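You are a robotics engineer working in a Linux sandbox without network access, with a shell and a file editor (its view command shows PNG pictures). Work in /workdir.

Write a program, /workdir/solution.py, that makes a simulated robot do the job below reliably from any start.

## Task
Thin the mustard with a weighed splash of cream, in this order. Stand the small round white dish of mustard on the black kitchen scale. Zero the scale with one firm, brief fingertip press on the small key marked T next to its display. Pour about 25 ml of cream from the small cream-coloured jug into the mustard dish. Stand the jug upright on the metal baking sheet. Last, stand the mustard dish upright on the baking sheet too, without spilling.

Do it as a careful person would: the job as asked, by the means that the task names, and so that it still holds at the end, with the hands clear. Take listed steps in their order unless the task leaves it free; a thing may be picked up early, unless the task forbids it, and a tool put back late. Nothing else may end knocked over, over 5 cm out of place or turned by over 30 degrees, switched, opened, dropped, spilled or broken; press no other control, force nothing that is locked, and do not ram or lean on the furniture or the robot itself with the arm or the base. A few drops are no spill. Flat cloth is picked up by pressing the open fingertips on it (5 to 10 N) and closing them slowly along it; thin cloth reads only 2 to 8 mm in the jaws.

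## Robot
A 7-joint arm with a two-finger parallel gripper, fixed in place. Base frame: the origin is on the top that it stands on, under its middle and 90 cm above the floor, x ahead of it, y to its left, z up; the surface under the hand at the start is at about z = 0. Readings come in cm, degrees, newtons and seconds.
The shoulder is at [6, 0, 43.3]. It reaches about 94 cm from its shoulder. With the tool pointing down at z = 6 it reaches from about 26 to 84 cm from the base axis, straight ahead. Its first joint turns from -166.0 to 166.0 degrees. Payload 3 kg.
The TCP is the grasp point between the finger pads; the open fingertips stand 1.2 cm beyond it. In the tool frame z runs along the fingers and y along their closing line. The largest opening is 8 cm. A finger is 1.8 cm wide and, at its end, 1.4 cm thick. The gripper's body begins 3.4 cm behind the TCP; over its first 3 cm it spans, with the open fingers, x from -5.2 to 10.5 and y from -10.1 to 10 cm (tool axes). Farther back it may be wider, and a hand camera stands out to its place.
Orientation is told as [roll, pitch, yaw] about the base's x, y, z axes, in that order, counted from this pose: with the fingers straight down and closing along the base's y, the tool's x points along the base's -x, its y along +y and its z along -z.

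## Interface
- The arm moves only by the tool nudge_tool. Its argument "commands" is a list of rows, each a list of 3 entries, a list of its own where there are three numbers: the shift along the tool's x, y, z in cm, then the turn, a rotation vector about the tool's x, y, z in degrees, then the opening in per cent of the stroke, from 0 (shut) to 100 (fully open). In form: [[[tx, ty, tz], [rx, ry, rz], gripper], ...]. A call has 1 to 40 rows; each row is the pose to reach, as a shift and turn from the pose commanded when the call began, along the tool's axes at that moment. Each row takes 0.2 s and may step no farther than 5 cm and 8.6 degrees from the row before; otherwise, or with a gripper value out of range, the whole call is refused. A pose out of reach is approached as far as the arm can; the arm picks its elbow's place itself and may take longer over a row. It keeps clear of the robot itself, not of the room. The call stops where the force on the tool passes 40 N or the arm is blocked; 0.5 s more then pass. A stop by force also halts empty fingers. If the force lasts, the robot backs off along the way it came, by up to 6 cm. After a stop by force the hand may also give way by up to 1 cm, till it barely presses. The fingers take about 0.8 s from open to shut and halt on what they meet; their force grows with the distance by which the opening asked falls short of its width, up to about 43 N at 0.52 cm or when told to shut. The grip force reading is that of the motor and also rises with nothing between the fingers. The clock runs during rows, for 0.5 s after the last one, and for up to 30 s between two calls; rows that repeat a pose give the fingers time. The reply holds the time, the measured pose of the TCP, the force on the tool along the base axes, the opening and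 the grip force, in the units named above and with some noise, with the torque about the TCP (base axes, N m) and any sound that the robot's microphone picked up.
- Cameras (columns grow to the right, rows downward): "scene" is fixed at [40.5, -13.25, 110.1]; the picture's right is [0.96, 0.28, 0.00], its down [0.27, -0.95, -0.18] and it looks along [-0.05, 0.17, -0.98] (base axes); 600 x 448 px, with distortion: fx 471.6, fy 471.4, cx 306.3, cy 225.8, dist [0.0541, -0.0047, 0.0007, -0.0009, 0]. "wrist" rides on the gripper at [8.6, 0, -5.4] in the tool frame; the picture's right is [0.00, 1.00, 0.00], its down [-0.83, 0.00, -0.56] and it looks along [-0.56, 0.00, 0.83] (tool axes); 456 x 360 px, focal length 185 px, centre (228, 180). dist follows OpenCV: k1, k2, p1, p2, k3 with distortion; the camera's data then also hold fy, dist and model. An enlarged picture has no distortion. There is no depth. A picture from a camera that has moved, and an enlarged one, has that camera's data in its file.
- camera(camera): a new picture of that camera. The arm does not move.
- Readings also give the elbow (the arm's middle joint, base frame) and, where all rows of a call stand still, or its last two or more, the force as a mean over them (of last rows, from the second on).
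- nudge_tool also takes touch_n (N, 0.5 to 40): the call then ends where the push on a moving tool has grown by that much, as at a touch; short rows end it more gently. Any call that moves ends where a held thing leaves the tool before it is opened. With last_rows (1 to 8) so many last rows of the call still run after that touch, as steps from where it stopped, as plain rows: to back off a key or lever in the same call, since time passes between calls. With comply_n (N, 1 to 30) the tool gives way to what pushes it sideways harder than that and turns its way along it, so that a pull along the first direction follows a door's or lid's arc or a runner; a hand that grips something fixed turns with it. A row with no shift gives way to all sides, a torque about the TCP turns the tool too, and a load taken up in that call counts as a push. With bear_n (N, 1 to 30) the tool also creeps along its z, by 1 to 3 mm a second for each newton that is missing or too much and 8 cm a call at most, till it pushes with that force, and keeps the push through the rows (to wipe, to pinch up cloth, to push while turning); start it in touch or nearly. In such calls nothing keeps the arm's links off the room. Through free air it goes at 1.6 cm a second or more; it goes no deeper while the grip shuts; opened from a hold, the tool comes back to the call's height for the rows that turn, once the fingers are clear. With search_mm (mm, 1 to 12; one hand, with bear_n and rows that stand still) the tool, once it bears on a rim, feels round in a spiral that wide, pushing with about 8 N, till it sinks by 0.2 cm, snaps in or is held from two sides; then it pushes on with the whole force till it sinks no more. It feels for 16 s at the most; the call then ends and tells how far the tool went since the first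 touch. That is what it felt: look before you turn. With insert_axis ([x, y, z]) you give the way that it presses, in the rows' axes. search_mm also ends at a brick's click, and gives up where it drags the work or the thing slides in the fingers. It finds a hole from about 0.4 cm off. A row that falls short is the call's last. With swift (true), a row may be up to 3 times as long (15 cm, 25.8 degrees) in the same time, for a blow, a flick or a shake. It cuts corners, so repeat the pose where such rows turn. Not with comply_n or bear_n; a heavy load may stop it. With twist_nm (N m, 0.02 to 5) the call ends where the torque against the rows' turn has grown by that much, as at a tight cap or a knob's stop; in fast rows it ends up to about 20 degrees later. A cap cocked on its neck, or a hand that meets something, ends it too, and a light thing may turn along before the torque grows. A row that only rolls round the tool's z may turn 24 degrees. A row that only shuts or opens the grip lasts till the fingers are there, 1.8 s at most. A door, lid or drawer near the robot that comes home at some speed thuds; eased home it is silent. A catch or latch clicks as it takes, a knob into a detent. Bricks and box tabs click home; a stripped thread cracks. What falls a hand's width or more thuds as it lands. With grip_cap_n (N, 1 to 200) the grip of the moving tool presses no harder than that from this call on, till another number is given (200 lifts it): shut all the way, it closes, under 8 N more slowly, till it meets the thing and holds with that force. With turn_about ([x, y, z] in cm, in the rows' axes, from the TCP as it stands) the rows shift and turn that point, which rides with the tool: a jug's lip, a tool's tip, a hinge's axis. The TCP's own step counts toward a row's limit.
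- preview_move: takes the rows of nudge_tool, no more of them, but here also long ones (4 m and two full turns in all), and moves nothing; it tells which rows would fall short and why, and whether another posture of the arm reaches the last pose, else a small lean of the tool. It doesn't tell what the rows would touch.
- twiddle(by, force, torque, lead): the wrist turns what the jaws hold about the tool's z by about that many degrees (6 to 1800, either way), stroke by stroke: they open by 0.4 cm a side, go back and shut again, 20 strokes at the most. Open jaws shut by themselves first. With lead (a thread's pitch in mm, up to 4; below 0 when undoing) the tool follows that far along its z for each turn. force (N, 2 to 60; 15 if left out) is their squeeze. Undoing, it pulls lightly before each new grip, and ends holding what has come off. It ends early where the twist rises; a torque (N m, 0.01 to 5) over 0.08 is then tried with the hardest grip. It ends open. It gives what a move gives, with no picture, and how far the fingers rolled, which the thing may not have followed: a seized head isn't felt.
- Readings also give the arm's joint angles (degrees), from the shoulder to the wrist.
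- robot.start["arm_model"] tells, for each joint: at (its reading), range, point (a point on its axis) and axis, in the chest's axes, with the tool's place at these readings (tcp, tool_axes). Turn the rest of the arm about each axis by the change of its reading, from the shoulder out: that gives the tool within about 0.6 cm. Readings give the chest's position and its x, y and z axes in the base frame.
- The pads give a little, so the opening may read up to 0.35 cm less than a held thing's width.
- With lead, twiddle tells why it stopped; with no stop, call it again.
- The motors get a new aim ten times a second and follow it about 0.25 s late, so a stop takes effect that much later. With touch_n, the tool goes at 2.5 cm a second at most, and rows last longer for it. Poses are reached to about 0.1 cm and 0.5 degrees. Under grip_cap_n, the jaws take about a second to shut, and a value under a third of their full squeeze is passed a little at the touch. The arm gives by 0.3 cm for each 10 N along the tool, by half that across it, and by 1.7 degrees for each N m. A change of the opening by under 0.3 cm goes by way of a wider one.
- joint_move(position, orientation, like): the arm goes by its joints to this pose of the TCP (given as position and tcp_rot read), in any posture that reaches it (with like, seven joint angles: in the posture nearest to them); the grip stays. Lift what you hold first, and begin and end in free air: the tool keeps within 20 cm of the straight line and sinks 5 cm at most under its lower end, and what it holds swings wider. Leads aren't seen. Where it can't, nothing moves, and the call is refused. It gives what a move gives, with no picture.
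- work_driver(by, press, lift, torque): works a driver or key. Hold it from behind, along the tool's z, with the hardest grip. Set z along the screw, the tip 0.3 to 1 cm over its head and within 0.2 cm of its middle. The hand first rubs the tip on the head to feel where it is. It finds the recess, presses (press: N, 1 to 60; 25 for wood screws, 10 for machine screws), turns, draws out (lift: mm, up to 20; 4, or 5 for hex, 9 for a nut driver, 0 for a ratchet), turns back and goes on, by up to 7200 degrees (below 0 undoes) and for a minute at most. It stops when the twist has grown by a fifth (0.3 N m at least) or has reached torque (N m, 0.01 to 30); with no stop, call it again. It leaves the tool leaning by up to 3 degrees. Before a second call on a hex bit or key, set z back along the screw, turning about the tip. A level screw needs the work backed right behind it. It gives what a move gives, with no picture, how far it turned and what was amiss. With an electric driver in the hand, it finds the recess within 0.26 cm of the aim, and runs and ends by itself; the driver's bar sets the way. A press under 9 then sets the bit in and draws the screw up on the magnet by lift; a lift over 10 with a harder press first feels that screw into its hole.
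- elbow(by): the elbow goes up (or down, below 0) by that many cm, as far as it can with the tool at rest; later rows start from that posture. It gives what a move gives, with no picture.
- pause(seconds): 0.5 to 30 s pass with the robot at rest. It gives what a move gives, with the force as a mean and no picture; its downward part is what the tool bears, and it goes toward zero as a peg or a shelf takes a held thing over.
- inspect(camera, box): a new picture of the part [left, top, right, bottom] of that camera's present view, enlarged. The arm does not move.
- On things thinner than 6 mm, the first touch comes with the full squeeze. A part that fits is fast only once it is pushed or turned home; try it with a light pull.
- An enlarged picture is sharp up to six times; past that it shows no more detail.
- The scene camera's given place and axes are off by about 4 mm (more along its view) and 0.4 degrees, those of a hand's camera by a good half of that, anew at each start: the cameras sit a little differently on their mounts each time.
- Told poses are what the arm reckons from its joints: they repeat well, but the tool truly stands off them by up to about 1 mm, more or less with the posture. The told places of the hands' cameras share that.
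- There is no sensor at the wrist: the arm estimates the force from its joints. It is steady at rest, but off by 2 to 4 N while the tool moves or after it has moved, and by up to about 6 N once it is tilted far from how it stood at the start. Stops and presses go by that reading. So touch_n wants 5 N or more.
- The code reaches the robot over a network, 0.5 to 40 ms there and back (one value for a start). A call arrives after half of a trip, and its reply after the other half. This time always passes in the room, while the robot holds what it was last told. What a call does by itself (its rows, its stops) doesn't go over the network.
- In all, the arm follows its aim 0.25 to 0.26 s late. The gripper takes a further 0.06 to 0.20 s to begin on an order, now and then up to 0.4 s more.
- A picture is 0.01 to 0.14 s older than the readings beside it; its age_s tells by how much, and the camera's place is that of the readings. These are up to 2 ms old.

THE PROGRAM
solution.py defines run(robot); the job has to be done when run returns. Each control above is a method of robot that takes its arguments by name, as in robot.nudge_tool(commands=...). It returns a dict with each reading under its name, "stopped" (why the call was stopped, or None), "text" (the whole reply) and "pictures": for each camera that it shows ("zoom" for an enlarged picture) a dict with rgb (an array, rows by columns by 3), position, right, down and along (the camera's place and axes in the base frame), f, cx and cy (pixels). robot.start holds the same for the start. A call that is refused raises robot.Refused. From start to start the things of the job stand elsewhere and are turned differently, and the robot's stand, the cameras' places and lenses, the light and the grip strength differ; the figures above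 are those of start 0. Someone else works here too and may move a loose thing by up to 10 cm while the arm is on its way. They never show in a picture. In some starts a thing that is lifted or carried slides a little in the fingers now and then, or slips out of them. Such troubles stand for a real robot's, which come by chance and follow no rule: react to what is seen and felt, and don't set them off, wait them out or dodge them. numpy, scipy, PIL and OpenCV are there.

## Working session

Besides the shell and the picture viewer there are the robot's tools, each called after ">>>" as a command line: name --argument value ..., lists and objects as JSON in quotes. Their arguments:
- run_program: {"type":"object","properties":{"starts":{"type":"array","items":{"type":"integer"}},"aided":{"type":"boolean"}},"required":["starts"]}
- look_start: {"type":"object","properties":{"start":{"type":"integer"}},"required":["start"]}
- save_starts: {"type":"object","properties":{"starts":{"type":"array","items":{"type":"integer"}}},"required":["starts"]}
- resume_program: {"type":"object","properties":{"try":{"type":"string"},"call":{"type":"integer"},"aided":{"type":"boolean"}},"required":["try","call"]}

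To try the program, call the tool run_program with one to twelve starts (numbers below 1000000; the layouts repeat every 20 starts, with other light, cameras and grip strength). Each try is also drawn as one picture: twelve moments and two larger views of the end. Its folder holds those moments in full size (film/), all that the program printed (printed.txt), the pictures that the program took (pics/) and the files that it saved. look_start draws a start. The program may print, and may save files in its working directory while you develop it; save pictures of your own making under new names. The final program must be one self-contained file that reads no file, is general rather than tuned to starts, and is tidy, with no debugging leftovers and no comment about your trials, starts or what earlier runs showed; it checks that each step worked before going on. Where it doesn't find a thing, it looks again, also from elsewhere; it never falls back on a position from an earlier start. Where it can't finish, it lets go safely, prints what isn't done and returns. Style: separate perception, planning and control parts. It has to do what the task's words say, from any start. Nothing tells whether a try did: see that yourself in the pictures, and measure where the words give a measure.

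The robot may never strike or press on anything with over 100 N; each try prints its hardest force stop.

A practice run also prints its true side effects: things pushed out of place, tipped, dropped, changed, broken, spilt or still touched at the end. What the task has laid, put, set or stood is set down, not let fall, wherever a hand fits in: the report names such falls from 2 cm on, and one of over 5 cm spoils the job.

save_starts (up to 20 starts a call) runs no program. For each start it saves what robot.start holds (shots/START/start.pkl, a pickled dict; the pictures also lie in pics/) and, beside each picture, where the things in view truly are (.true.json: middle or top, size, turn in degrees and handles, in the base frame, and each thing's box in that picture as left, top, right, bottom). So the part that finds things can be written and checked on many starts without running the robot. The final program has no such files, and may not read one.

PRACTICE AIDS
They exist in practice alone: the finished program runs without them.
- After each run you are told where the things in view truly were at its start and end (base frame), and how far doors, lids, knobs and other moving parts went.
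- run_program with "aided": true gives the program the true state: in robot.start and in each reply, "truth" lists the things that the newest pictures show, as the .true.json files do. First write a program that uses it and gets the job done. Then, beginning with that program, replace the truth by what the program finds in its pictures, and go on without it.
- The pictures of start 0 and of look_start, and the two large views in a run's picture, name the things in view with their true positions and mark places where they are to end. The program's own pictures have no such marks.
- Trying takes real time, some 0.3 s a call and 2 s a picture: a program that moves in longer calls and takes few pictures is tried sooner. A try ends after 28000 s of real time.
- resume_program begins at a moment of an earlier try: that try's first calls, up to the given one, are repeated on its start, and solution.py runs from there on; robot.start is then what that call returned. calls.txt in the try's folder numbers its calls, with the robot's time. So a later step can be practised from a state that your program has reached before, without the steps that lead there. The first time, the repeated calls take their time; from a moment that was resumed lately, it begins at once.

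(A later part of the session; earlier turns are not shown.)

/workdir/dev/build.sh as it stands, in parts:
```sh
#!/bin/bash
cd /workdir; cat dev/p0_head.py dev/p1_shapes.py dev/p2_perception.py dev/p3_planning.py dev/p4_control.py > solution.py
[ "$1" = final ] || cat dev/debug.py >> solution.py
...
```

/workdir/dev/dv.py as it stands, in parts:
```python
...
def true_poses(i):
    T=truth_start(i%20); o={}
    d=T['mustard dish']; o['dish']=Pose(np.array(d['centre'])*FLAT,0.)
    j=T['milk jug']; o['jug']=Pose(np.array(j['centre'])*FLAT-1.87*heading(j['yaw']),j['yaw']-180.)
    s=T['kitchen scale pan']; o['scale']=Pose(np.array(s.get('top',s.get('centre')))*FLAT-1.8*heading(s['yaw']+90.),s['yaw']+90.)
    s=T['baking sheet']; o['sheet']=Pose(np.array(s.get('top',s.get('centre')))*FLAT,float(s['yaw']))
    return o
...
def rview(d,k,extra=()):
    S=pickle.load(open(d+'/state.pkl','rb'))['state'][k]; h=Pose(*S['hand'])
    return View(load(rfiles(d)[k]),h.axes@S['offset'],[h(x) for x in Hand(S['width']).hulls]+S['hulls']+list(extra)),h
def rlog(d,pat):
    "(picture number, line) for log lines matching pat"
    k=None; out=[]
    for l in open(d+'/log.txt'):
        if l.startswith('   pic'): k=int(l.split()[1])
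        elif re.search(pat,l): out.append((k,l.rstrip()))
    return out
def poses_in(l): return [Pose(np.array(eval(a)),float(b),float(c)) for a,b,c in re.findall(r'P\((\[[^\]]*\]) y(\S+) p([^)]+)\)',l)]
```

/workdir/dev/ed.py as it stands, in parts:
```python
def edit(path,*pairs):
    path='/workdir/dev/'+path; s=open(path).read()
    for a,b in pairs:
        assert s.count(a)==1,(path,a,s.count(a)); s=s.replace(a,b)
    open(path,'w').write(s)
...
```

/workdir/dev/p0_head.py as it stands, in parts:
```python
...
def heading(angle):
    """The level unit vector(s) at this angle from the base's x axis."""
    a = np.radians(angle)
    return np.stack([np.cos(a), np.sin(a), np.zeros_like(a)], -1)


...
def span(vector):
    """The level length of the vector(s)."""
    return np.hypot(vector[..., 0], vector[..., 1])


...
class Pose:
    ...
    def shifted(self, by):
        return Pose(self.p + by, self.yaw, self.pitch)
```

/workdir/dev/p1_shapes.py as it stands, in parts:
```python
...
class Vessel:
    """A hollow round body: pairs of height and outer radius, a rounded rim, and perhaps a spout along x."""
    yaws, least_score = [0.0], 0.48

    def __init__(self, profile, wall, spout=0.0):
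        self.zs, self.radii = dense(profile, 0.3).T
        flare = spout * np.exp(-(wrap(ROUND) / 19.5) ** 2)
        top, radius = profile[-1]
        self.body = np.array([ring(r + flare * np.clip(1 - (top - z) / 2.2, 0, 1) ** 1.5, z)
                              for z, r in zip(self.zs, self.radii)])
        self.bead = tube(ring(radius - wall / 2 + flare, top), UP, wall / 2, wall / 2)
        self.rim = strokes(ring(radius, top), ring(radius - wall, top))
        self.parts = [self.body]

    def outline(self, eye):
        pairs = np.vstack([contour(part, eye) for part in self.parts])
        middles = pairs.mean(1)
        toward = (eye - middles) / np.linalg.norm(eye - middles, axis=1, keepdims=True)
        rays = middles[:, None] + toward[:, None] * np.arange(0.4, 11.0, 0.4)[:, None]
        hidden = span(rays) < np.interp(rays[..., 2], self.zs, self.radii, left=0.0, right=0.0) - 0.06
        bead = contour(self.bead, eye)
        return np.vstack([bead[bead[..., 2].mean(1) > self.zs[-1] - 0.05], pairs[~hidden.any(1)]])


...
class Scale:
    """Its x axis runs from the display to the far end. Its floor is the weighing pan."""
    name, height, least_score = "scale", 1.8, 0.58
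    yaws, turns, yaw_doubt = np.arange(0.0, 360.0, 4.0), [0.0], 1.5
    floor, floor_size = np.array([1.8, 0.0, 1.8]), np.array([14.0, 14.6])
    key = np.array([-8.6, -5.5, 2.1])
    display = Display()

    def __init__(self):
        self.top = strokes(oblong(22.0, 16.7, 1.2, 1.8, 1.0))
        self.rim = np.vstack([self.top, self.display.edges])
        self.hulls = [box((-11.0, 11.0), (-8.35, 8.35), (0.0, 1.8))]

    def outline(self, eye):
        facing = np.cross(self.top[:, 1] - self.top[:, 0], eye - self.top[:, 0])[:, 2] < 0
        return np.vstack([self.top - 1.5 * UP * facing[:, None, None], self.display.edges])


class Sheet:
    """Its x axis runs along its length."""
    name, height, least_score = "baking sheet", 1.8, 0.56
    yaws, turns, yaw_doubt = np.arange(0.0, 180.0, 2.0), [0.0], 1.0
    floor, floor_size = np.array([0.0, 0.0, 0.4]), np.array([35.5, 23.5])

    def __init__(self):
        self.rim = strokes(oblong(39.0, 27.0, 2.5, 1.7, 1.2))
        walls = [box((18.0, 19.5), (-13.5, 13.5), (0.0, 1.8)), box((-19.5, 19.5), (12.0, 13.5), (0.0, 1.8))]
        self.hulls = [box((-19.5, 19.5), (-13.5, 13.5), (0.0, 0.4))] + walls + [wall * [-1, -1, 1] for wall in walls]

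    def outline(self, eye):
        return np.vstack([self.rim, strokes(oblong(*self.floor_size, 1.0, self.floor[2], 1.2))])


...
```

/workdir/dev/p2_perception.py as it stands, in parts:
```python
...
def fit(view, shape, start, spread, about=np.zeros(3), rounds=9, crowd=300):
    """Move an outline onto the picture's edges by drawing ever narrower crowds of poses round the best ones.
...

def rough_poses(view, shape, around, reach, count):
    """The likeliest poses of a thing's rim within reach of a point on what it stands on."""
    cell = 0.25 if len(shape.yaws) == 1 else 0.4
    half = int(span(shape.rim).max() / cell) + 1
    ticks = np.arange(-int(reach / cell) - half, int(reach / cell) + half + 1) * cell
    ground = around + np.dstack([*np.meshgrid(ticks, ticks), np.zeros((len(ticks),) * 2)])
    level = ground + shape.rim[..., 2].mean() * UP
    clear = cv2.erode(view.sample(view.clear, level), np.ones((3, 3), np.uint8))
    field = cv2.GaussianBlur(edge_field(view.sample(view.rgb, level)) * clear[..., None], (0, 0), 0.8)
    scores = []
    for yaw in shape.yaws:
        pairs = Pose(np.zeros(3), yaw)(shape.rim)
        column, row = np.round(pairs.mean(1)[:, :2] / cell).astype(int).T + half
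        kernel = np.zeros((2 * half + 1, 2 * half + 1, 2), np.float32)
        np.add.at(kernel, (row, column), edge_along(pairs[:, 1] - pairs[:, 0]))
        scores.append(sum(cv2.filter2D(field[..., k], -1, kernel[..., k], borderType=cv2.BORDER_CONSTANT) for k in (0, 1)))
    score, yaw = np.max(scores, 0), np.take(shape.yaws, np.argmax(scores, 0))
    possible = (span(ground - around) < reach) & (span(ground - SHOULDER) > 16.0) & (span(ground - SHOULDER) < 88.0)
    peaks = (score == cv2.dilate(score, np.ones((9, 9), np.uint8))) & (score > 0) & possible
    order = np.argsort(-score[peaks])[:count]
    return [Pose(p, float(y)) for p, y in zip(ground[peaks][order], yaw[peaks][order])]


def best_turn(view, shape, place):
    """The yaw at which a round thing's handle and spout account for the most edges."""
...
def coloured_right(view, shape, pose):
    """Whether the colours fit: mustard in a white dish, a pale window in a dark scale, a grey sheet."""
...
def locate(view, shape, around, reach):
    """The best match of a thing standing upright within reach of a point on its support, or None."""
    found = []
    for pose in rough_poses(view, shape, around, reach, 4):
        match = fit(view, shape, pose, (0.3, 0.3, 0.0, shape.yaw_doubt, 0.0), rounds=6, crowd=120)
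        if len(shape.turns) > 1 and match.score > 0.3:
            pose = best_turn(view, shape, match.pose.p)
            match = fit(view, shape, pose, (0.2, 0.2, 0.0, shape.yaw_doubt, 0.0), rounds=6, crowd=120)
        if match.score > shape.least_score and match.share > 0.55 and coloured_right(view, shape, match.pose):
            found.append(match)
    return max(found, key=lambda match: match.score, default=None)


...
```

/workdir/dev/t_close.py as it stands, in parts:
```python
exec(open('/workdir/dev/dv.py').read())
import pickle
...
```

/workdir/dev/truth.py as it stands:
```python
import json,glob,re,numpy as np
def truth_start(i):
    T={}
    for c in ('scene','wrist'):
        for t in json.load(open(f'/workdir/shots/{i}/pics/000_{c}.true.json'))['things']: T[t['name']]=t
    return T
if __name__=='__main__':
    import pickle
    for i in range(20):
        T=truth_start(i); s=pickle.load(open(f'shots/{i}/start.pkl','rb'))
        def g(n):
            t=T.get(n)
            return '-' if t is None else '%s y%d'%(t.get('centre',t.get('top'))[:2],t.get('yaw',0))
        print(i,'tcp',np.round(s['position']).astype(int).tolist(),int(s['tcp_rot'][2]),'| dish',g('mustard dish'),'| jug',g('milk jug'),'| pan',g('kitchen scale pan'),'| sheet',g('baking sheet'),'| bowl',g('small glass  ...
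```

```bash
cd /workdir; cat dev/lg; cat runs/010_start50/printed.txt | head -40; grep -n "" runs/010_start50/log.txt | grep -v "   pic" | cut -c1-200 | sed -n 1,220p | grep -v "locate\|camera_offset"
```

```text
#!/bin/bash
# lg RUN FROM [N]
cut -c1-165 /workdir/runs/$1/log.txt | grep -v -e camera_offset -e '^   pic' -e plan_route -e 'locate' -e held_pose | sed -n "/$2/,\$p" | head -${3:-60}
trouble: carry stopped in row 7: the held thing left the tool; the commanded pose is now the measured one
trouble: carry the jug has slid in the fingers
trouble: survey the arm fell short of its aim
trouble: survey the arm fell short of its aim
trouble: survey the arm fell short of its aim
trouble: survey the arm fell short of its aim
trouble: survey the arm fell short of its aim
trouble: survey the arm fell short of its aim
trouble: survey the arm fell short of its aim
trouble: survey the arm fell short of its aim
trouble: survey the arm fell short of its aim
trouble: survey the arm fell short of its aim
Stopped, as the arm fell short of its aim. Not done: stand the mustard dish on the scale; pour the cream; stand the jug on the baking sheet; stand the dish on the baking sheet.
1:   0.0 P([32.4, 42.6, 34.1] y0 p-0) w8.00 q [57, -1, 1, 134, 0, 47, 58] F [0, 0, 0]  
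4:>> free_hand
5:>> survey
6:   2.7 P([36.4, 21.2, 43.2] y35 p27) w8.00 q [47, -13, -11, 130, -2, 90, 2] F [-1, 1, 1]  
13:  11.2 P([39.6, -15.6, 43.3] y-25 p28) w8.00 q [20, -18, -41, 130, -8, 91, 9] F [-1, 1, -1]  
14:  13.2 P([39.5, -15.6, 43.3] y-25 p28) w8.00 q [-26, -13, 1, 130, 0, 90, 0] F [0, 0, 0]  
22:>> dish_to_scale
23:>> pick mustard dish
24:>> observe mustard dish
25:  22.1 P([56.7, 22.6, 31.1] y24 p9) w8.00 q [2, 15, 23, 117, -7, 59, 5] F [0, -2, 0]  
32:      plan_grasp Scene mustard dish -> [H([0.0, 4.0, -2.9] sw0.0 L0.00) P([66.1, 26.8, 0.0] y20 p0)]
33:  26.5 P([67.5, 23.2, 13.6] y20 p-0) w2.43 q [6, 45, 16, 100, -19, 37, 12] F [1, 0, 1]  
34:>> confirm mustard dish P([66.1, 26.8, 0.0] y20 p0)
36:      confirm mustard dish P([66.1, 26.8, 0.0] y20 p0) -> M(P([65.8, 27.0, 0.0] y20 p0) s0.75 sh1.00)
37:  27.6 P([67.1, 23.2, 13.5] y20 p-0) w2.43 q [6, 45, 16, 101, -19, 37, 12] F [1, 0, 0]  
38:  33.0 P([67.1, 23.3, 2.9] y20 p0) w2.43 q [9, 59, 12, 93, -20, 31, 13] F [0, 0, 0]  
39:  34.1 P([67.1, 23.3, 2.9] y20 p0) w0.55 q [9, 59, 12, 93, -20, 31, 13] F [0, 1, 0]  
40:>> stand_on scale 1.00
41:      plan_place Scene H([0.0, 4.0, -2.9] sw0.0 L0.00) P([65.7, 27.1, 0.0] y20 p0) [[56.75, 11.74, 1.8]] -> P([56.8, 11.7, 1.8] y20 p0)
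42:>> carry P([56.8, 11.7, 1.8] y20 p0) 1.00
43:      plan_route Scene H([0.0, 4.0, -2.9] sw0.0 L0.00) P([65.7, 27.1, 0.0] y20 p0) P([56.8, 11.7, 1.8] y20 p0) -> [[P([65.7, 27.1, 4.4] y20 p0)] [20.. P([61.2, 19.4, 4.4] y20 p0)] [20.. P([56.8, 11
44:  36.1 P([67.1, 23.2, 7.3] y20 p-0) w0.55 q [8, 52, 13, 98, -20, 32, 13] F [1, -2, -1]  
46:      held_pose view mustard dish P([65.7, 27.0, 4.4] y20 p-0) [67.07, 23.21, 7.31] -> M(P([65.7, 27.0, 4.3] y19 p1) s0.81 sh0.78)
47:  38.5 P([62.6, 15.7, 7.2] y20 p-0) w0.55 q [2, 45, 12, 113, -21, 24, 10] F [0, 0, -2]  
49:      held_pose view mustard dish P([61.2, 19.4, 4.4] y20 p0) [62.59, 15.67, 7.25] -> M(P([61.2, 19.3, 4.5] y21 p-0) s0.90 sh0.78)
50:  41.0 P([58.2, 8.0, 7.3] y20 p-0) w0.55 q [-5, 39, 10, 126, -23, 16, 5] F [0, -1, -2]  
52:      held_pose view mustard dish P([56.8, 11.7, 4.4] y20 p-0) [58.19, 7.96, 7.27] -> M(P([56.8, 11.6, 4.5] y21 p-0) s0.90 sh0.79)
54:      still_there view scale P([53.0, 11.7, 0.0] y0 p0) -> True
55:>> set_down P([56.8, 11.7, 1.8] y20 p0)
56:  43.2 P([58.1, 8.0, 5.9] y20 p0) w0.55 q [-3, 41, 9, 125, -24, 16, 6] F [0, -2, -2]  
58:      held_pose view mustard dish P([56.7, 11.8, 3.0] y20 p0) [58.1, 8.05, 5.92] -> M(P([56.7, 11.7, 3.1] y22 p0) s0.87 sh0.79)
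59:  45.8 P([58.1, 8.0, 4.7] y20 p-0) w0.55 q [-3, 43, 8, 124, -24, 14, 6] F [0, -2, 1] stopped in row 8: the force on the tool changed by as much as was aske 
61:      held_pose view mustard dish P([56.7, 11.7, 1.8] y20 p0) [58.11, 7.98, 4.69] -> M(P([56.7, 11.6, 1.9] y23 p-0) s0.88 sh0.80)
62:>> release
63:  47.3 P([58.1, 8.0, 4.7] y20 p-0) w2.36 q [-3, 43, 8, 124, -24, 14, 6] F [0, -2, 0]  
64:  49.3 P([58.1, 8.0, 13.5] y20 p-0) w2.36 q [-8, 30, 15, 130, -19, 22, 2] F [0, -1, 0]  
65:>> observe scale mustard dish
66:  51.2 P([52.4, 11.6, 29.4] y14 p25) w8.00 q [-7, 14, 22, 121, -5, 72, 4] F [0, 0, -1]  
73:>> zero_scale
74:  54.9 P([44.2, 6.4, 13.5] y0 p0) w0.00 q [-3, 17, 8, 156, -18, 8, 22] F [1, -1, 1]  
75:>> weigh
76:  56.3 P([44.2, 6.3, 13.5] y0 p0) w0.00 q [-3, 17, 8, 156, -18, 8, 22] F [1, -1, 2]  
78:      read_display view P([52.9, 11.9, 0.0] y0 p0) -> 99
79:  57.7 P([44.2, 6.3, 13.5] y0 p0) w0.00 q [-3, 17, 8, 156, -18, 8, 22] F [1, -1, 2]  
81:      read_display view P([52.9, 11.9, 0.0] y0 p0) -> 99
82:  62.6 P([44.4, 6.4, 4.1] y0 p0) w0.00 q [8, 37, -3, 148, -21, -5, 26] F [-1, -1, -1]  
83:  65.2 P([44.3, 6.4, 5.8] y-0 p-0) w0.00 q [8, 33, -2, 150, -20, -4, 26] F [0, -2, -1]  click
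84:  66.9 P([44.3, 6.3, 13.6] y-0 p-0) w0.00 q [-2, 17, 7, 156, -17, 8, 22] F [-1, -1, 0]  
85:  68.1 P([44.3, 6.4, 13.5] y0 p-0) w0.00 q [-4, 17, 9, 156, -16, 8, 21] F [1, -1, 0]  
86:>> weigh
87:  69.4 P([44.3, 6.4, 13.5] y0 p-0) w0.00 q [-4, 17, 9, 156, -16, 8, 21] F [0, -1, 0]  
89:      read_display view P([52.9, 11.9, 0.0] y0 p0) -> 0
90:  70.9 P([44.3, 6.4, 13.5] y0 p-0) w0.00 q [-4, 17, 9, 156, -16, 8, 21] F [1, -1, 0]  
92:      read_display view P([52.9, 11.9, 0.0] y0 p0) -> 0
93:>> pour_cream
94:>> pick jug
95:>> observe jug
96:  75.3 P([15.4, 33.0, 28.6] y74 p34) w8.00 q [24, -2, 50, 141, 1, 74, -1] F [0, 1, 0]  
97:  77.6 P([15.4, 33.0, 28.6] y74 p34) w8.00 q [46, -1, 28, 141, 1, 73, 0] F [0, 0, 1]  
104:      plan_grasp Scene jug -> [H([4.76, 0.0, -8.85] sw8.0 L0.00) P([14.3, 29.3, 0.0] y-43 p0)]
105:  86.2 P([9.9, 33.3, 13.5] y-43 p-8) w4.01 q [136, 19, -40, 161, 32, 12, 108] F [0, -1, 0]  
106:>> confirm jug P([14.3, 29.3, 0.0] y-43 p0)
108:      confirm jug P([14.3, 29.3, 0.0] y-43 p0) -> M(P([14.3, 29.3, 0.0] y-43 p0) s0.72 sh0.95)
109:  87.4 P([10.0, 33.3, 13.5] y-43 p-8) w4.01 q [136, 19, -40, 161, 32, 12, 108] F [0, 0, 0]  
110:  90.4 P([9.9, 33.3, 8.0] y-43 p-8) w4.01 q [118, 30, -18, 155, 50, 5, 94] F [2, 0, -1]  
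111:  91.6 P([9.9, 33.3, 8.0] y-43 p-8) w1.25 q [119, 30, -19, 155, 49, 6, 95] F [2, 0, -1]  
112:>> carry P([42.7, 11.7, 1.8] y58 p0) 1.00
113:      plan_route Scene H([4.76, 0.0, -8.85] sw8.0 L0.00) P([14.3, 29.2, -0.0] y-43 p-0) P([42.7, 11.7, 1.8] y58 p0) -> [[P([14.3, 29.2, 4.4] y-43 p0)] [10.. P([31.2, 32.1, 4.4] y1 p0)] [16.. P([44
114:  94.1 P([10.0, 33.2, 12.5] y-43 p-8) w0.00 q [133, 21, -36, 160, 39, 11, 103] F [1, -2, -1] stopped in row 7: the held thing left the tool; the commanded pose is  
115:!! TROUBLE carry stopped in row 7: the held thing left the tool; the commanded pose is now the measured one
116:>> free_hand
117:  95.0 P([10.0, 33.2, 13.5] y-43 p-8) w0.00 q [138, 19, -41, 161, 35, 13, 105] F [2, -2, -1]  
118:>> survey
119:  99.9 P([36.4, 21.3, 43.2] y35 p28) w8.00 q [117, -47, -68, 128, -28, 101, 34] F [0, 1, -1]  
120: 103.0 P([36.4, 21.3, 43.1] y35 p28) w8.00 q [34, -13, 1, 130, 0, 90, 0] F [-1, 0, -1]  
128: 111.2 P([39.6, -15.7, 43.1] y-25 p28) w8.00 q [3, -14, -27, 130, -4, 91, 5] F [-1, 0, -1]  
136:>> pour_cream
137:>> pick jug
138:>> observe jug
139: 121.2 P([14.0, 33.2, 28.6] y76 p33) w8.00 q [51, -2, 26, 142, 1, 72, 0] F [0, 1, -1]  
146:      plan_grasp Scene jug -> [H([4.76, 0.0, -8.85] sw8.0 L0.00) P([13.4, 30.1, 0.0] y-44 p0)]
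147: 130.2 P([9.0, 34.2, 13.6] y-44 p-8) w4.01 q [136, 19, -39, 159, 30, 14, 111] F [1, -2, -1]  
148:>> confirm jug P([13.4, 30.1, 0.0] y-44 p0)
150:      confirm jug P([13.4, 30.1, 0.0] y-44 p0) -> M(P([13.5, 30.1, 0.0] y-43 p0) s0.75 sh0.94)
151: 131.4 P([9.1, 34.2, 13.5] y-43 p-8) w4.01 q [136, 19, -39, 160, 30, 13, 111] F [1, -2, -1]  
152: 134.4 P([9.1, 34.2, 8.1] y-43 p-8) w4.01 q [122, 30, -21, 153, 49, 8, 97] F [0, 0, 0]  
153: 135.6 P([9.1, 34.2, 8.1] y-43 p-8) w1.25 q [122, 30, -21, 153, 49, 8, 97] F [-1, 1, 0]  
154:>> carry P([42.7, 11.7, 1.8] y58 p0) 1.00
155:      plan_route Scene H([4.76, 0.0, -8.85] sw8.0 L0.00) P([13.5, 30.1, 0.0] y-43 p-0) P([42.7, 11.7, 1.8] y58 p0) -> [[P([13.5, 30.1, 4.4] y-43 p0)] [7.. P([26.2, 32.4, 4.4] y-11 p0)] [9.. P([37.
156: 137.6 P([9.2, 34.1, 12.5] y-43 p-8) w1.25 q [135, 22, -36, 158, 38, 13, 105] F [0, 0, -4]  
158:      held_pose view jug P([13.5, 30.1, 4.4] y-43 p0) [9.17, 34.14, 12.48] -> M(P([13.3, 30.2, 4.4] y-43 p0) s0.76 sh0.53)
159: 140.7 P([20.3, 33.5, 12.6] y-11 p-8) w1.25 q [106, 21, -26, 159, 26, 2, 65] F [0, -1, -4]  
161:      held_pose view jug P([26.2, 32.4, 4.5] y-11 p-0) [20.31, 33.52, 12.58] -> M(P([25.9, 32.4, 4.6] y-11 p0) s0.66 sh0.50)
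162: 143.8 P([32.2, 29.6, 12.4] y21 p-8) w1.25 q [62, 21, -10, 158, 4, -5, 27] F [0, -2, -4]  
164:      held_pose view jug P([37.7, 31.8, 4.3] y21 p0) [32.21, 29.64, 12.4] -> M(P([34.4, 30.5, 3.0] y22 p21) s0.65 sh0.63)
165:   HOLD H([1.08, 0.0, -9.66] sw29.1 L1.62)
166:!! TROUBLE carry the jug has slid in the fingers
167:>> free_hand
168:      plan_place Scene H([1.08, 0.0, -9.66] sw29.1 L1.62) P([34.4, 30.5, 3.0] y21 p21) array(60, 3) -> P([36.0, 32.0, 0.0] y-9 p0)
169:>> carry P([36.0, 32.0, 0.0] y-9 p0)
170:      plan_route Scene H([1.08, 0.0, -9.66] sw29.1 L1.62) P([34.4, 30.5, 3.0] y21 p21) P([36.0, 32.0, 0.0] y-9 p0) -> [[P([34.4, 30.5, 2.6] y21 p0)] [40.. P([36.0, 32.0, 2.6] y-9 p0)]]
171: 149.7 P([29.2, 28.5, 10.5] y21 p-29) w1.25 q [139, 58, -51, 148, 141, 20, -58] F [1, -2, -3]  
173:      held_pose view jug P([34.4, 30.6, 2.6] y21 p-0) [29.18, 28.51, 10.49] -> M(P([34.5, 30.5, 2.6] y21 p-1) s0.67 sh0.62)
174: 152.6 P([30.4, 32.8, 10.6] y-8 p-29) w1.25 q [104, 45, -26, 130, 130, -15, -37] F [0, -2, -4]  
176:      held_pose view jug P([36.0, 32.0, 2.7] y-8 p-0) [30.39, 32.81, 10.56] -> M(P([35.7, 32.1, 2.4] y-8 p2) s0.71 sh0.64)
177:   HOLD H([0.67, 0.06, -9.69] sw30.9 L1.77)
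178:>> set_down P([36.0, 32.0, 0.0] y-9 p0)
179: 154.3 P([30.5, 32.8, 9.2] y-8 p-31) w1.25 q [106, 49, -27, 128, 130, -14, -34] F [0, -3, -3]  
181:      held_pose view jug P([36.0, 32.1, 1.2] y-8 p0) [30.49, 32.81, 9.19] -> M(P([36.0, 32.0, 1.2] y-9 p0) s0.74 sh0.63)
182: 157.1 P([30.5, 32.7, 8.0] y-9 p-31) w1.25 q [107, 52, -26, 127, 130, -13, -33] F [1, -2, -2] stopped in row 8: the force on the tool changed by as much as was aske 
184:      held_pose view jug P([36.0, 31.9, 0.0] y-9 p-0) [30.48, 32.7, 7.99] -> M(P([36.0, 31.9, 0.0] y-9 p-0) s0.73 sh0.63)
185:>> release
186: 158.8 P([30.5, 32.7, 8.0] y-9 p-31) w3.95 q [107, 52, -26, 128, 130, -13, -33] F [1, -2, 0]  
187: 160.3 P([30.5, 32.7, 13.5] y-9 p-31) w3.95 q [104, 41, -25, 132, 127, -19, -36] F [0, -2, 0]  
188:>> survey
189: 162.5 P([33.3, 28.6, 26.1] y8 p-10) w7.94 q [44, 13, 10, 129, 163, -32, -121] F [0, -2, 0]  
190:!! TROUBLE survey the arm fell short of its aim
191:>> free_hand
192:>> survey
193: 163.2 P([33.2, 28.5, 26.2] y8 p-9) w7.94 q [43, 13, 10, 129, 164, -33, -123] F [1, -1, 0]  
194:!! TROUBLE survey the arm fell short of its aim
195:>> free_hand
196:>> survey
197: 164.0 P([33.2, 28.4, 26.1] y8 p-9) w7.94 q [42, 13, 10, 129, 165, -33, -123] F [0, -1, -1]  
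198:!! TROUBLE survey the arm fell short of its aim
199:>> free_hand
200:>> survey
201: 164.7 P([33.3, 28.3, 26.2] y8 p-9) w7.94 q [42, 13, 10, 129, 165, -33, -124] F [1, -1, 0]  
202:!! TROUBLE survey the arm fell short of its aim
203:>> free_hand
204:>> survey
205: 165.5 P([33.3, 28.2, 26.2] y9 p-9) w7.94 q [42, 12, 10, 129, 165, -33, -124] F [0, -1, -1]  
206:!! TROUBLE survey the arm fell short of its aim
207:>> free_hand
208:>> survey
209: 166.3 P([33.3, 28.0, 26.4] y9 p-9) w7.94 q [39, 12, 13, 129, 165, -33, -125] F [0, -1, -1]  
210:!! TROUBLE survey the arm fell short of its aim
211:>> free_hand
212:>> survey
213: 167.1 P([33.3, 28.0, 26.4] y9 p-9) w7.94 q [38, 12, 14, 130, 165, -32, -125] F [1, -1, -2]  
214:!! TROUBLE survey the arm fell short of its aim
215:>> free_hand
216:>> survey
217: 167.8 P([33.2, 27.9, 26.4] y9 p-9) w7.94 q [37, 12, 14, 130, 165, -32, -126] F [1, -2, -1]  
218:!! TROUBLE survey the arm fell short of its aim
219:>> free_hand
220:>> survey
221: 168.6 P([33.3, 27.7, 26.5] y10 p-9) w7.94 q [37, 12, 14, 130, 165, -33, -126] F [1, -1, -1]  
222:!! TROUBLE survey the arm fell short of its aim
223:>> free_hand
224:>> survey
225: 169.3 P([33.3, 27.6, 26.5] y10 p-9) w7.94 q [37, 12, 14, 130, 165, -33, -126] F [1, -1, 0]  
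226:!! TROUBLE survey the arm fell short of its aim
227:>> free_hand
228:cpu 35
```

```bash
cd /workdir; cat dev/kin.py; cat dev/ed.py
```

```text
import numpy as np, pickle
from scipy.spatial.transform import Rotation as Rot
from scipy.optimize import least_squares
s=pickle.load(open('/workdir/shots/0/start.pkl','rb')); M=s['arm_model']; CH=np.array(s['chest position'])
AT=np.array(M['at']); PT=np.array(M['point']); AX=np.array(M['axis']); RG=np.array(M['range'])
def fk(q):
    R=np.eye(3); t=np.zeros(3); pts=[]; axs=[]
    for i in range(7):
        p=R@PT[i]+t; a=R@AX[i]; pts.append(p); axs.append(a)
        Q=Rot.from_rotvec(a/np.linalg.norm(a)*np.radians(q[i]-AT[i])).as_matrix(); R=Q@R; t=Q@(t-p)+p
    return R@np.array(M['tcp'])+t+CH, R@np.array(M['tool_axes']).T, np.array(pts)+CH
def ik(p,R,q0,w=0.01,free7=False):
    def res(q):
        a,b,_=fk(q); return np.r_[a-p,Rot.from_matrix(b@R.T).as_rotvec(degrees=True)*0.5,w*(q-q0)*np.array([1,1,1,1,1,1,0.1])]
    lo,hi=RG[:,0].copy(),RG[:,1].copy()
    if free7: lo[6],hi[6]=-999,999
    r=least_squares(res,np.clip(q0,lo+1,hi-1),bounds=(lo,hi)); return r.x,np.linalg.norm(r.fun[:6])
if __name__=='__main__':
    import sys; sys.path.insert(0,'/workdir/dev')
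    from lib0 import tool
    print(fk([0,0,0,90,0,90,0])[0])
    for z in (3,8,11,13.5,17,22,28,35):
        out=[]
        for r in (22,24,25.4,27,29,32,36):
            best=None
            for sw in (0,30,60):
                q,e=ik(np.array([6+r,0,z]),tool(0),np.array([sw,20,-sw,160,0,10,0.]),w=0.002,free7=True)
                if best is None or e<best[1]-0.03: best=(q,e)
            out.append('%4.1f %s'%(best[1],np.round(best[0][[0,1,2,3,4,5,6]]).astype(int).tolist()))
        print('z',z); print('   '+'\n   '.join('r%s %s'%(r,o) for r,o in zip((22,24,25.4,27,29,32,36),out)))
def edit(path,*pairs):
    path='/workdir/dev/'+path; s=open(path).read()
    for a,b in pairs:
        assert s.count(a)==1,(path,a,s.count(a)); s=s.replace(a,b)
    open(path,'w').write(s)
def between(path,a,b,new):
    path='/workdir/dev/'+path; s=open(path).read(); i=s.index(a); j=s.index(b,i) if b else len(s)
    open(path,'w').write(s[:i]+new+s[j:])
```

```bash
cd /workdir; cat > /tmp/t1.py <<'E'
exec(open('/workdir/dev/dv.py').read())
from multiprocessing import Pool
cases=[]
for d in sorted(glob.glob('runs/010_*')):
    n=int(d.split('start')[1])
    seen=set()
    for k,l in rlog(d,'locate view baking'):
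        if k not in seen: seen.add(k); cases.append((d,n,k,l))
def one(c):
    d,n,k,l=c; v,h=rview(d,k); T=true_poses(n)['sheet']
    m=re.search(r'baking sheet (\[[^\]]*\]) (\S+)',l); around=np.array(eval(m.group(1))); reach=float(m.group(2))
    ref=fit(v,SHEET,T,(0.3,0.3,0,1,0))
    out=[]
    rp=rough_poses(v,SHEET,around,reach,4)
    for sp,rounds,crowd in (((0.3,0.3,0,1,0),6,120),((0.7,0.7,0,1.5,0),8,200),((0.8,0.8,0,1.5,0),9,300)):
        ms=[fit(v,SHEET,p,sp,rounds=rounds,crowd=crowd) for p in rp]
        ms=[m for m in ms if m.share>0.55]
        if ms:
            b=max(ms,key=lambda m:m.score); out.append((b.score,span(b.pose.p-ref.pose.p),coloured_right(v,SHEET,b.pose)))
        else: out.append((0,99,False))
    return n,k,reach,ref.score,ref.share,span(ref.pose.p-T.p),coloured_right(v,SHEET,ref.pose),out
with Pool(8) as P: R=P.map(one,cases)
for n,k,reach,s,sh,e,c,out in R:
    if sh>0.5: print(n,k,int(reach),'ref %.2f sh%.2f e%.2f %s'%(s,sh,e,'' if c else 'COL'),' | '.join('%.2f %.1f%s'%(a,b,'' if c else ' COL') for a,b,c in out))
E
nproc; time OMP_NUM_THREADS=1 python3 /tmp/t1.py
```

```text
2
40 1 50 ref 0.67 sh1.00 e0.28  0.67 0.0 | 0.67 0.0 | 0.67 0.0
40 2 50 ref 0.82 sh0.93 e0.16  0.82 0.0 | 0.82 0.0 | 0.82 0.0
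40 11 14 ref 0.67 sh0.92 e0.09  0.67 0.0 | 0.67 0.0 | 0.67 0.0
40 16 14 ref 0.77 sh0.65 e0.38  0.77 0.0 | 0.77 0.0 | 0.77 0.0
40 58 14 ref 0.77 sh0.97 e0.11  0.53 0.3 | 0.79 0.8 | 0.77 0.0
40 59 50 ref 0.67 sh1.00 e0.25  0.67 0.0 | 0.67 0.0 | 0.67 0.0
40 60 50 ref 0.83 sh0.92 e0.17  0.83 0.0 | 0.83 0.0 | 0.83 0.0
40 61 14 ref 0.68 sh0.82 e0.02  0.60 1.3 | 0.67 0.1 | 0.67 0.1
40 69 14 ref 0.79 sh0.98 e0.14  0.55 0.7 | 0.79 0.0 | 0.78 0.0
40 70 14 ref 0.78 sh0.97 e0.13  0.76 0.0 | 0.78 0.0 | 0.78 0.0
42 1 50 ref 0.60 sh1.00 e0.32  0.60 0.0 | 0.60 0.0 | 0.60 0.0
42 2 50 ref 0.78 sh0.96 e0.34  0.54 2.0 | 0.79 0.0 | 0.78 0.0
42 14 50 ref 0.60 sh1.00 e0.36  0.60 0.0 | 0.60 0.0 | 0.60 0.0
42 15 50 ref 0.79 sh0.96 e0.42  0.55 2.0 | 0.76 0.9 | 0.76 0.9
42 23 14 ref 0.65 sh0.95 e0.27  0.65 0.0 | 0.65 0.0 | 0.65 0.0
42 66 14 ref 0.77 sh0.96 e0.28  0.77 0.0 | 0.77 0.0 | 0.77 0.0
42 67 14 ref 0.65 sh0.88 e0.19  0.57 2.8 | 0.65 0.0 | 0.65 0.0
42 76 14 ref 0.78 sh0.97 e0.27  0.78 0.0 | 0.78 0.0 | 0.78 0.0
42 77 14 ref 0.79 sh0.96 e0.27  0.79 0.0 | 0.79 0.0 | 0.79 0.0
43 1 50 ref 0.81 sh0.98 e0.39  0.81 0.0 | 0.81 0.0 | 0.81 0.0
43 2 50 ref 0.88 sh0.88 e0.37  0.88 0.0 | 0.88 0.0 | 0.88 0.0
43 11 14 ref 0.73 sh0.91 e0.26  0.73 0.0 | 0.73 0.0 | 0.73 0.0
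43 52 14 ref 0.86 sh0.97 e0.24  0.86 0.0 | 0.86 0.0 | 0.86 0.0
43 53 14 ref 0.71 sh0.94 e0.23  0.71 0.0 | 0.71 0.0 | 0.71 0.0
43 61 14 ref 0.87 sh0.98 e0.24  0.87 0.0 | 0.87 0.0 | 0.87 0.0
43 62 14 ref 0.88 sh0.97 e0.25  0.88 0.0 | 0.88 0.0 | 0.88 0.0
44 1 50 ref 0.71 sh1.00 e0.46  0.71 0.0 | 0.71 0.0 | 0.71 0.0
44 2 50 ref 0.82 sh0.91 e0.56  0.82 0.0 | 0.82 0.0 | 0.82 0.0
44 12 14 ref 0.63 sh0.90 e0.36  0.62 0.0 | 0.63 0.0 | 0.63 0.0
44 59 14 ref 0.79 sh0.97 e0.35  0.57 1.3 | 0.79 0.0 | 0.79 0.0
44 60 14 ref 0.61 sh0.83 e0.28  0.53 1.4 | 0.61 0.0 | 0.61 0.0
44 69 14 ref 0.79 sh0.96 e0.38  0.53 0.7 | 0.79 0.0 | 0.79 0.0
44 70 50 ref 0.68 sh1.00 e0.44  0.68 0.0 | 0.68 0.0 | 0.68 0.0
44 71 50 ref 0.82 sh0.91 e0.55  0.82 0.0 | 0.82 0.0 | 0.82 0.0
46 2 50 ref 0.69 sh0.88 e0.17  0.69 0.0 | 0.69 0.0 | 0.69 0.0
46 11 14 ref 0.68 sh0.95 e0.09  0.67 0.0 | 0.67 0.0 | 0.67 0.0
46 16 14 ref 0.75 sh0.55 e0.35  0.78 0.0 | 0.82 1.2 | 0.82 1.2
46 54 14 ref 0.78 sh0.96 e0.23  0.53 0.8 | 0.79 0.0 | 0.79 0.0
46 56 50 ref 0.68 sh0.88 e0.24  0.66 0.0 | 0.66 0.0 | 0.66 0.0
46 57 14 ref 0.71 sh0.89 e0.10  0.58 1.2 | 0.70 0.0 | 0.70 0.0
46 65 14 ref 0.78 sh0.96 e0.21  0.79 0.0 | 0.79 0.0 | 0.79 0.0
46 66 14 ref 0.78 sh0.96 e0.28  0.79 0.0 | 0.79 0.0 | 0.79 0.0
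47 2 50 ref 0.83 sh0.83 e0.35  0.82 0.0 | 0.82 0.0 | 0.82 0.0
47 10 14 ref 0.70 sh0.89 e0.24  0.71 0.0 | 0.71 0.0 | 0.71 0.0
47 56 14 ref 0.84 sh0.96 e0.35  0.82 0.0 | 0.82 0.0 | 0.82 0.0
47 57 14 ref 0.65 sh0.96 e0.32  0.66 0.0 | 0.66 0.0 | 0.66 0.0
47 65 14 ref 0.86 sh0.96 e0.35  0.85 0.0 | 0.85 0.0 | 0.85 0.0
47 66 14 ref 0.86 sh0.96 e0.35  0.84 0.0 | 0.84 0.0 | 0.84 0.0
49 1 50 ref 0.76 sh0.98 e0.29  0.78 0.0 | 0.78 0.0 | 0.78 0.0
49 2 50 ref 0.89 sh0.86 e0.31  0.89 0.0 | 0.89 0.0 | 0.89 0.0
49 11 14 ref 0.70 sh0.85 e0.19  0.70 0.0 | 0.70 0.0 | 0.70 0.0
49 52 14 ref 0.80 sh0.96 e0.16  0.82 0.0 | 0.82 0.0 | 0.82 0.0
49 53 14 ref 0.68 sh0.77 e0.23  0.66 0.0 | 0.66 0.0 | 0.66 0.0
49 61 14 ref 0.80 sh0.97 e0.20  0.81 0.0 | 0.81 0.0 | 0.81 0.0
49 62 14 ref 0.80 sh0.97 e0.20  0.82 0.0 | 0.82 0.0 | 0.82 0.0
50 1 50 ref 0.62 sh1.00 e0.23  0.62 0.0 | 0.62 0.0 | 0.62 0.0
50 2 50 ref 0.81 sh0.94 e0.30  0.57 2.0 | 0.74 0.1 | 0.80 0.0
50 11 14 ref 0.67 sh0.95 e0.20  0.67 0.0 | 0.67 0.0 | 0.67 0.0
50 18 50 ref 0.64 sh1.00 e0.24  0.64 0.0 | 0.64 0.0 | 0.64 0.0
50 19 50 ref 0.81 sh0.94 e0.28  0.57 2.0 | 0.81 0.0 | 0.81 0.0
52 1 50 ref 0.56 sh1.00 e0.30  0.56 0.5 | 0.57 0.5 | 0.57 0.5
52 2 50 ref 0.79 sh0.92 e0.46  0.50 2.2 | 0.71 0.7 | 0.73 0.8
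52 11 14 ref 0.65 sh0.89 e0.31  0.57 1.1 | 0.65 0.0 | 0.65 0.0
52 53 14 ref 0.73 sh0.96 e0.29  0.64 0.4 | 0.73 0.0 | 0.77 0.8
52 54 14 ref 0.66 sh0.80 e0.40  0.60 1.3 | 0.66 0.0 | 0.66 0.0
52 63 14 ref 0.73 sh0.97 e0.26  0.73 0.0 | 0.73 0.0 | 0.77 0.7
52 64 14 ref 0.78 sh0.96 e0.64  0.78 0.0 | 0.72 0.7 | 0.78 0.0
53 2 50 ref 0.76 sh0.89 e0.36  0.76 0.0 | 0.76 0.0 | 0.76 0.0
53 11 14 ref 0.70 sh0.91 e0.10  0.68 0.0 | 0.68 0.0 | 0.68 0.0
53 58 14 ref 0.77 sh0.97 e0.29  0.76 0.0 | 0.76 0.0 | 0.76 0.0
53 59 14 ref 0.71 sh0.82 e0.06  0.69 0.0 | 0.70 0.0 | 0.70 0.0
53 67 14 ref 0.77 sh0.97 e0.29  0.77 0.0 | 0.77 0.0 | 0.77 0.0
53 68 14 ref 0.77 sh0.97 e0.31  0.77 0.1 | 0.77 0.1 | 0.77 0.1
54 1 50 ref 0.68 sh0.86 e0.45  0.66 0.8 | 0.68 0.0 | 0.68 0.0
54 2 50 ref 0.77 sh1.00 e0.24  0.77 0.0 | 0.77 0.0 | 0.77 0.0
54 11 14 ref 0.77 sh0.92 e0.28  0.77 0.0 | 0.77 0.0 | 0.77 0.0
54 54 14 ref 0.78 sh0.96 e0.24  0.75 0.7 | 0.78 0.0 | 0.78 0.0
54 55 14 ref 0.76 sh0.97 e0.30  0.76 0.0 | 0.76 0.0 | 0.76 0.0
54 67 50 ref 0.67 sh0.86 e0.44  0.66 0.8 | 0.67 0.0 | 0.67 0.0
54 68 50 ref 0.75 sh0.99 e0.23  0.75 0.0 | 0.75 0.0 | 0.75 0.0
54 77 14 ref 0.78 sh0.98 e0.20  0.76 0.7 | 0.78 0.0 | 0.78 0.0
54 78 14 ref 0.78 sh0.98 e0.18  0.78 0.0 | 0.78 0.0 | 0.78 0.0
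57 2 50 ref 0.74 sh0.89 e0.06  0.75 0.0 | 0.75 0.0 | 0.75 0.0
57 12 14 ref 0.69 sh0.89 e0.18  0.57 1.1 | 0.70 0.0 | 0.70 0.0
57 17 14 ref 0.61 sh0.68 e0.11  0.63 0.0 | 0.63 0.0 | 0.63 0.0
57 58 14 ref 0.75 sh0.99 e0.17  0.73 0.8 | 0.77 0.0 | 0.77 0.0
57 59 14 ref 0.67 sh0.79 e0.25  0.60 1.2 | 0.67 0.0 | 0.67 0.0
57 62 50 ref 0.73 sh0.90 e0.08  0.74 0.0 | 0.73 0.0 | 0.74 0.0
57 63 14 ref 0.68 sh0.79 e0.22  0.61 1.1 | 0.67 0.0 | 0.67 0.0
57 66 50 ref 0.74 sh0.89 e0.09  0.73 0.0 | 0.73 0.0 | 0.73 0.0
57 67 14 ref 0.67 sh0.78 e0.22  0.60 1.2 | 0.67 0.1 | 0.67 0.0
57 76 14 ref 0.75 sh0.99 e0.14  0.70 0.0 | 0.78 0.0 | 0.78 0.0
57 77 14 ref 0.76 sh0.98 e0.16  0.76 0.9 | 0.76 0.1 | 0.76 0.1
real	1m50.999s
user	3m35.481s
sys	0m3.868s
```

```bash
cd /workdir; cat > /tmp/e.py <<'E'
exec(open('/workdir/dev/ed.py').read())
edit('p1_shapes.py',
('    yaws, least_score = [0.0], 0.48\n','    yaws, place_doubt, least_score = [0.0], 0.3, 0.48\n'),
('    yaws, turns, yaw_doubt = np.arange(0.0, 360.0, 4.0), [0.0], 1.5\n','    yaws, turns, place_doubt, yaw_doubt = np.arange(0.0, 360.0, 4.0), [0.0], 0.4, 1.5\n'),
('    yaws, turns, yaw_doubt = np.arange(0.0, 180.0, 2.0), [0.0], 1.0\n','    yaws, turns, place_doubt, yaw_doubt = np.arange(0.0, 180.0, 2.0), [0.0], 0.7, 1.5\n'))
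edit('p2_perception.py',
('''def rough_poses(''','''def settle(view, shape, pose):
    """The match next to a rough pose of a thing that stands upright."""
    return fit(view, shape, pose, (shape.place_doubt, shape.place_doubt, 0.0, shape.yaw_doubt, 0.0), rounds=8, crowd=180)


def rough_poses('''),
('''        match = fit(view, shape, pose, (0.3, 0.3, 0.0, shape.yaw_doubt, 0.0), rounds=6, crowd=120)
        if len''','''        match = settle(view, shape, pose)
        if len'''),
('''            pose = best_turn(view, shape, match.pose.p)
            match = fit(view, shape, pose, (0.2, 0.2, 0.0, shape.yaw_doubt, 0.0), rounds=6, crowd=120)
''','''            match = settle(view, shape, best_turn(view, shape, match.pose.p))
'''))
E
python3 /tmp/e.py
cat > /tmp/t2.py <<'E'
exec(open('/workdir/dev/dv.py').read())
from multiprocessing import Pool
cases=[]
for d in sorted(glob.glob('runs/010_*')):
    n=int(d.split('start')[1])
    for k,l in rlog(d,'still_there'): cases.append((d,n,k,l))
def one(c):
    d,n,k,l=c; v,h=rview(d,k); sh=SHEET if 'sheet' in l else SCALE; P=poses_in(l)[0]
    out=[]; rnd=np.random.default_rng(k)
    for by in (0,4,7,10):
        Q=P.shifted(by*heading(rnd.uniform(0,360)))
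        own=settle(v,sh,Q); riv=[settle(v,sh,o) for o in rough_poses(v,sh,Q.p,12.,2)]
        out.append((by,own.score,own.share,span(own.pose.p-Q.p),[(r.score,r.share,span(r.pose.p-own.pose.p)) for r in riv]))
    return n,k,sh.name,out
with Pool(2) as P: R=P.map(one,cases)
pickle.dump(R,open('/tmp/st.pkl','wb'))
for n,k,name,out in R:
    print(n,k,name[-5:],' | '.join('%.2f %.2f (%s)'%(s,sh,' '.join('%.2f %.2f d%.0f'%max(riv,key=lambda r:(r[0]-0.2)*r[1]) for _ in (0,) if riv)) for by,s,sh,e,riv in out))
E
time OMP_NUM_THREADS=1 python3 /tmp/t2.py
```

```text
40 8 scale 0.72 0.53 (0.72 0.53 d0) | 0.49 0.63 (0.72 0.53 d4) | 0.20 0.37 (0.72 0.53 d6) | 0.27 0.19 (0.72 0.53 d10)
40 55 sheet 0.81 0.49 (0.81 0.49 d0) | 0.32 0.57 (0.81 0.49 d4) | 0.27 0.51 (0.81 0.49 d5) | 0.12 0.55 (0.81 0.49 d9)
40 66 sheet 0.66 0.51 (0.50 0.59 d2) | 0.67 0.46 (0.50 0.59 d3) | 0.18 0.65 (0.50 0.59 d5) | 0.06 0.42 (0.50 0.59 d9)
42 8 scale 0.86 0.24 (0.53 0.47 d6) | 0.52 0.49 (0.57 0.47 d4) | 0.24 0.22 (0.32 0.65 d12) | 0.40 0.29 (0.58 0.47 d4)
42 63 sheet 0.78 0.47 (0.78 0.47 d0) | 0.60 0.56 (0.78 0.47 d3) | 0.35 0.50 (0.78 0.47 d3) | 0.60 0.32 (0.78 0.47 d10)
42 73 sheet 0.68 0.46 (0.78 0.47 d0) | 0.38 0.43 (0.76 0.47 d3) | 0.26 0.47 (0.76 0.47 d4) | 0.31 0.49 (0.78 0.47 d9)
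43 8 scale 0.85 0.30 (0.46 0.54 d6) | 0.54 0.53 (0.47 0.54 d5) | 0.22 0.19 (0.31 0.47 d12) | 0.26 0.47 (0.47 0.54 d2)
43 49 sheet 0.64 0.64 (0.54 0.62 d0) | 0.45 0.62 (0.51 0.62 d2) | 0.14 0.71 (0.64 0.65 d2) | 0.19 0.44 (0.65 0.64 d6)
43 58 sheet 0.86 0.25 (0.86 0.25 d0) | 0.63 0.26 (0.86 0.25 d3) | 0.75 0.20 (0.86 0.25 d3) | 0.59 0.21 (0.86 0.25 d8)
44 9 scale 0.71 0.53 (0.44 0.63 d1) | 0.35 0.55 (0.44 0.63 d3) | 0.33 0.15 (0.44 0.63 d9) | 0.26 0.26 (0.44 0.63 d10)
44 56 sheet 0.81 0.46 (0.81 0.46 d0) | 0.61 0.53 (0.81 0.46 d3) | 0.48 0.65 (0.81 0.46 d8) | 0.27 0.34 (0.81 0.46 d8)
44 66 sheet 0.64 0.48 (0.49 0.54 d2) | 0.14 0.45 (0.49 0.54 d4) | 0.19 0.53 (0.50 0.53 d6) | 0.11 0.40 (0.49 0.54 d11)
46 8 scale 0.96 0.40 (0.96 0.40 d0) | 0.39 0.51 (0.96 0.40 d2) | 0.69 0.32 (0.96 0.40 d8) | 0.14 0.42 (0.96 0.40 d12)
46 51 sheet 0.78 0.46 (0.78 0.46 d0) | 0.65 0.42 (0.78 0.46 d2) | 0.26 0.43 (0.78 0.46 d5) | 0.37 0.49 (0.78 0.46 d4)
46 62 sheet 0.68 0.63 (0.68 0.63 d0) | 0.34 0.60 (0.68 0.63 d3) | 0.23 0.59 (0.67 0.63 d6) | 0.12 0.39 (0.68 0.63 d8)
47 7 scale 0.82 0.30 (0.33 0.58 d9) | 0.37 0.51 (0.33 0.58 d5) | 0.15 0.55 (0.39 0.43 d6) | 0.12 0.30 (0.53 0.53 d8)
47 53 sheet 0.66 0.68 (0.63 0.69 d1) | 0.48 0.52 (0.66 0.68 d3) | 0.26 0.71 (0.54 0.68 d5) | 0.13 0.57 (0.66 0.68 d12)
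47 62 sheet 0.68 0.34 (0.68 0.34 d0) | 0.35 0.45 (0.68 0.34 d3) | 0.34 0.43 (0.46 0.63 d6) | 0.17 0.22 (0.68 0.34 d5)
49 8 scale 0.84 0.52 (0.84 0.52 d0) | 0.53 0.61 (0.84 0.52 d4) | 0.14 0.40 (0.81 0.53 d7) | 0.40 0.16 (0.83 0.52 d11)
49 49 sheet 0.65 0.70 (0.65 0.70 d0) | 0.46 0.67 (0.65 0.70 d1) | 0.29 0.76 (0.65 0.70 d3) | 0.15 0.58 (0.65 0.70 d11)
49 58 sheet 0.97 0.21 (0.34 0.48 d9) | 0.60 0.20 (0.70 0.40 d5) | 0.29 0.43 (0.22 0.41 d2) | 0.18 0.49 (0.69 0.40 d7)
50 8 scale 0.91 0.25 (0.27 0.72 d6) | 0.42 0.47 (0.26 0.72 d3) | 0.28 0.16 (0.24 0.56 d10) | 0.31 0.29 (0.52 0.52 d7)
52 8 scale 0.84 0.26 (0.38 0.61 d7) | 0.49 0.49 (0.50 0.50 d5) | 0.18 0.16 (0.22 0.55 d7) | 0.58 0.28 (0.50 0.50 d4)
52 50 sheet 0.76 0.45 (0.76 0.45 d0) | 0.45 0.42 (0.76 0.45 d2) | 0.45 0.33 (0.76 0.45 d8) | 0.41 0.62 (0.76 0.45 d8)
52 60 sheet 0.69 0.48 (0.69 0.48 d0) | 0.49 0.59 (0.69 0.48 d2) | 0.19 0.59 (0.69 0.48 d7) | 0.41 0.41 (0.51 0.56 d8)
53 8 scale 0.91 0.44 (0.91 0.44 d0) | 0.21 0.55 (0.91 0.44 d2) | 0.05 0.32 (0.91 0.44 d8) | 0.12 0.47 (0.91 0.44 d10)
53 55 sheet 0.77 0.45 (0.77 0.45 d0) | 0.59 0.52 (0.75 0.46 d3) | 0.26 0.45 (0.77 0.45 d5) | 0.27 0.50 (0.77 0.45 d4)
53 64 sheet 0.71 0.49 (0.71 0.49 d0) | 0.39 0.46 (0.70 0.48 d2) | 0.20 0.55 (0.71 0.49 d6) | 0.44 0.36 (0.70 0.38 d3)
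54 8 scale 0.90 0.27 (0.52 0.50 d6) | 0.22 0.45 (0.45 0.49 d1) | 0.14 0.47 (0.43 0.51 d10) | 0.17 0.16 (0.50 0.50 d11)
54 51 sheet 0.76 0.46 (0.76 0.46 d0) | 0.28 0.50 (0.76 0.46 d3) | 0.28 0.56 (0.74 0.46 d5) | 0.17 0.73 (0.76 0.46 d10)
54 60 sheet 0.70 0.50 (0.73 0.48 d0) | 0.44 0.55 (0.73 0.48 d2) | 0.13 0.59 (0.70 0.49 d8) | 0.04 0.58 (0.70 0.49 d10)
57 9 scale 0.89 0.51 (0.64 0.62 d4) | 0.49 0.58 (0.64 0.62 d6) | 0.53 0.28 (0.64 0.62 d4) | 0.32 0.22 (0.64 0.62 d6)
57 55 sheet 0.80 0.44 (0.78 0.48 d4) | 0.78 0.48 (0.78 0.48 d0) | 0.29 0.41 (0.78 0.48 d7) | 0.23 0.40 (0.80 0.44 d7)
57 73 sheet 0.57 0.58 (0.57 0.58 d0) | 0.60 0.51 (0.58 0.58 d1) | 0.30 0.43 (0.58 0.58 d4) | 0.09 0.61 (0.57 0.58 d10)
real	0m44.007s
user	1m16.969s
sys	0m0.738s
```

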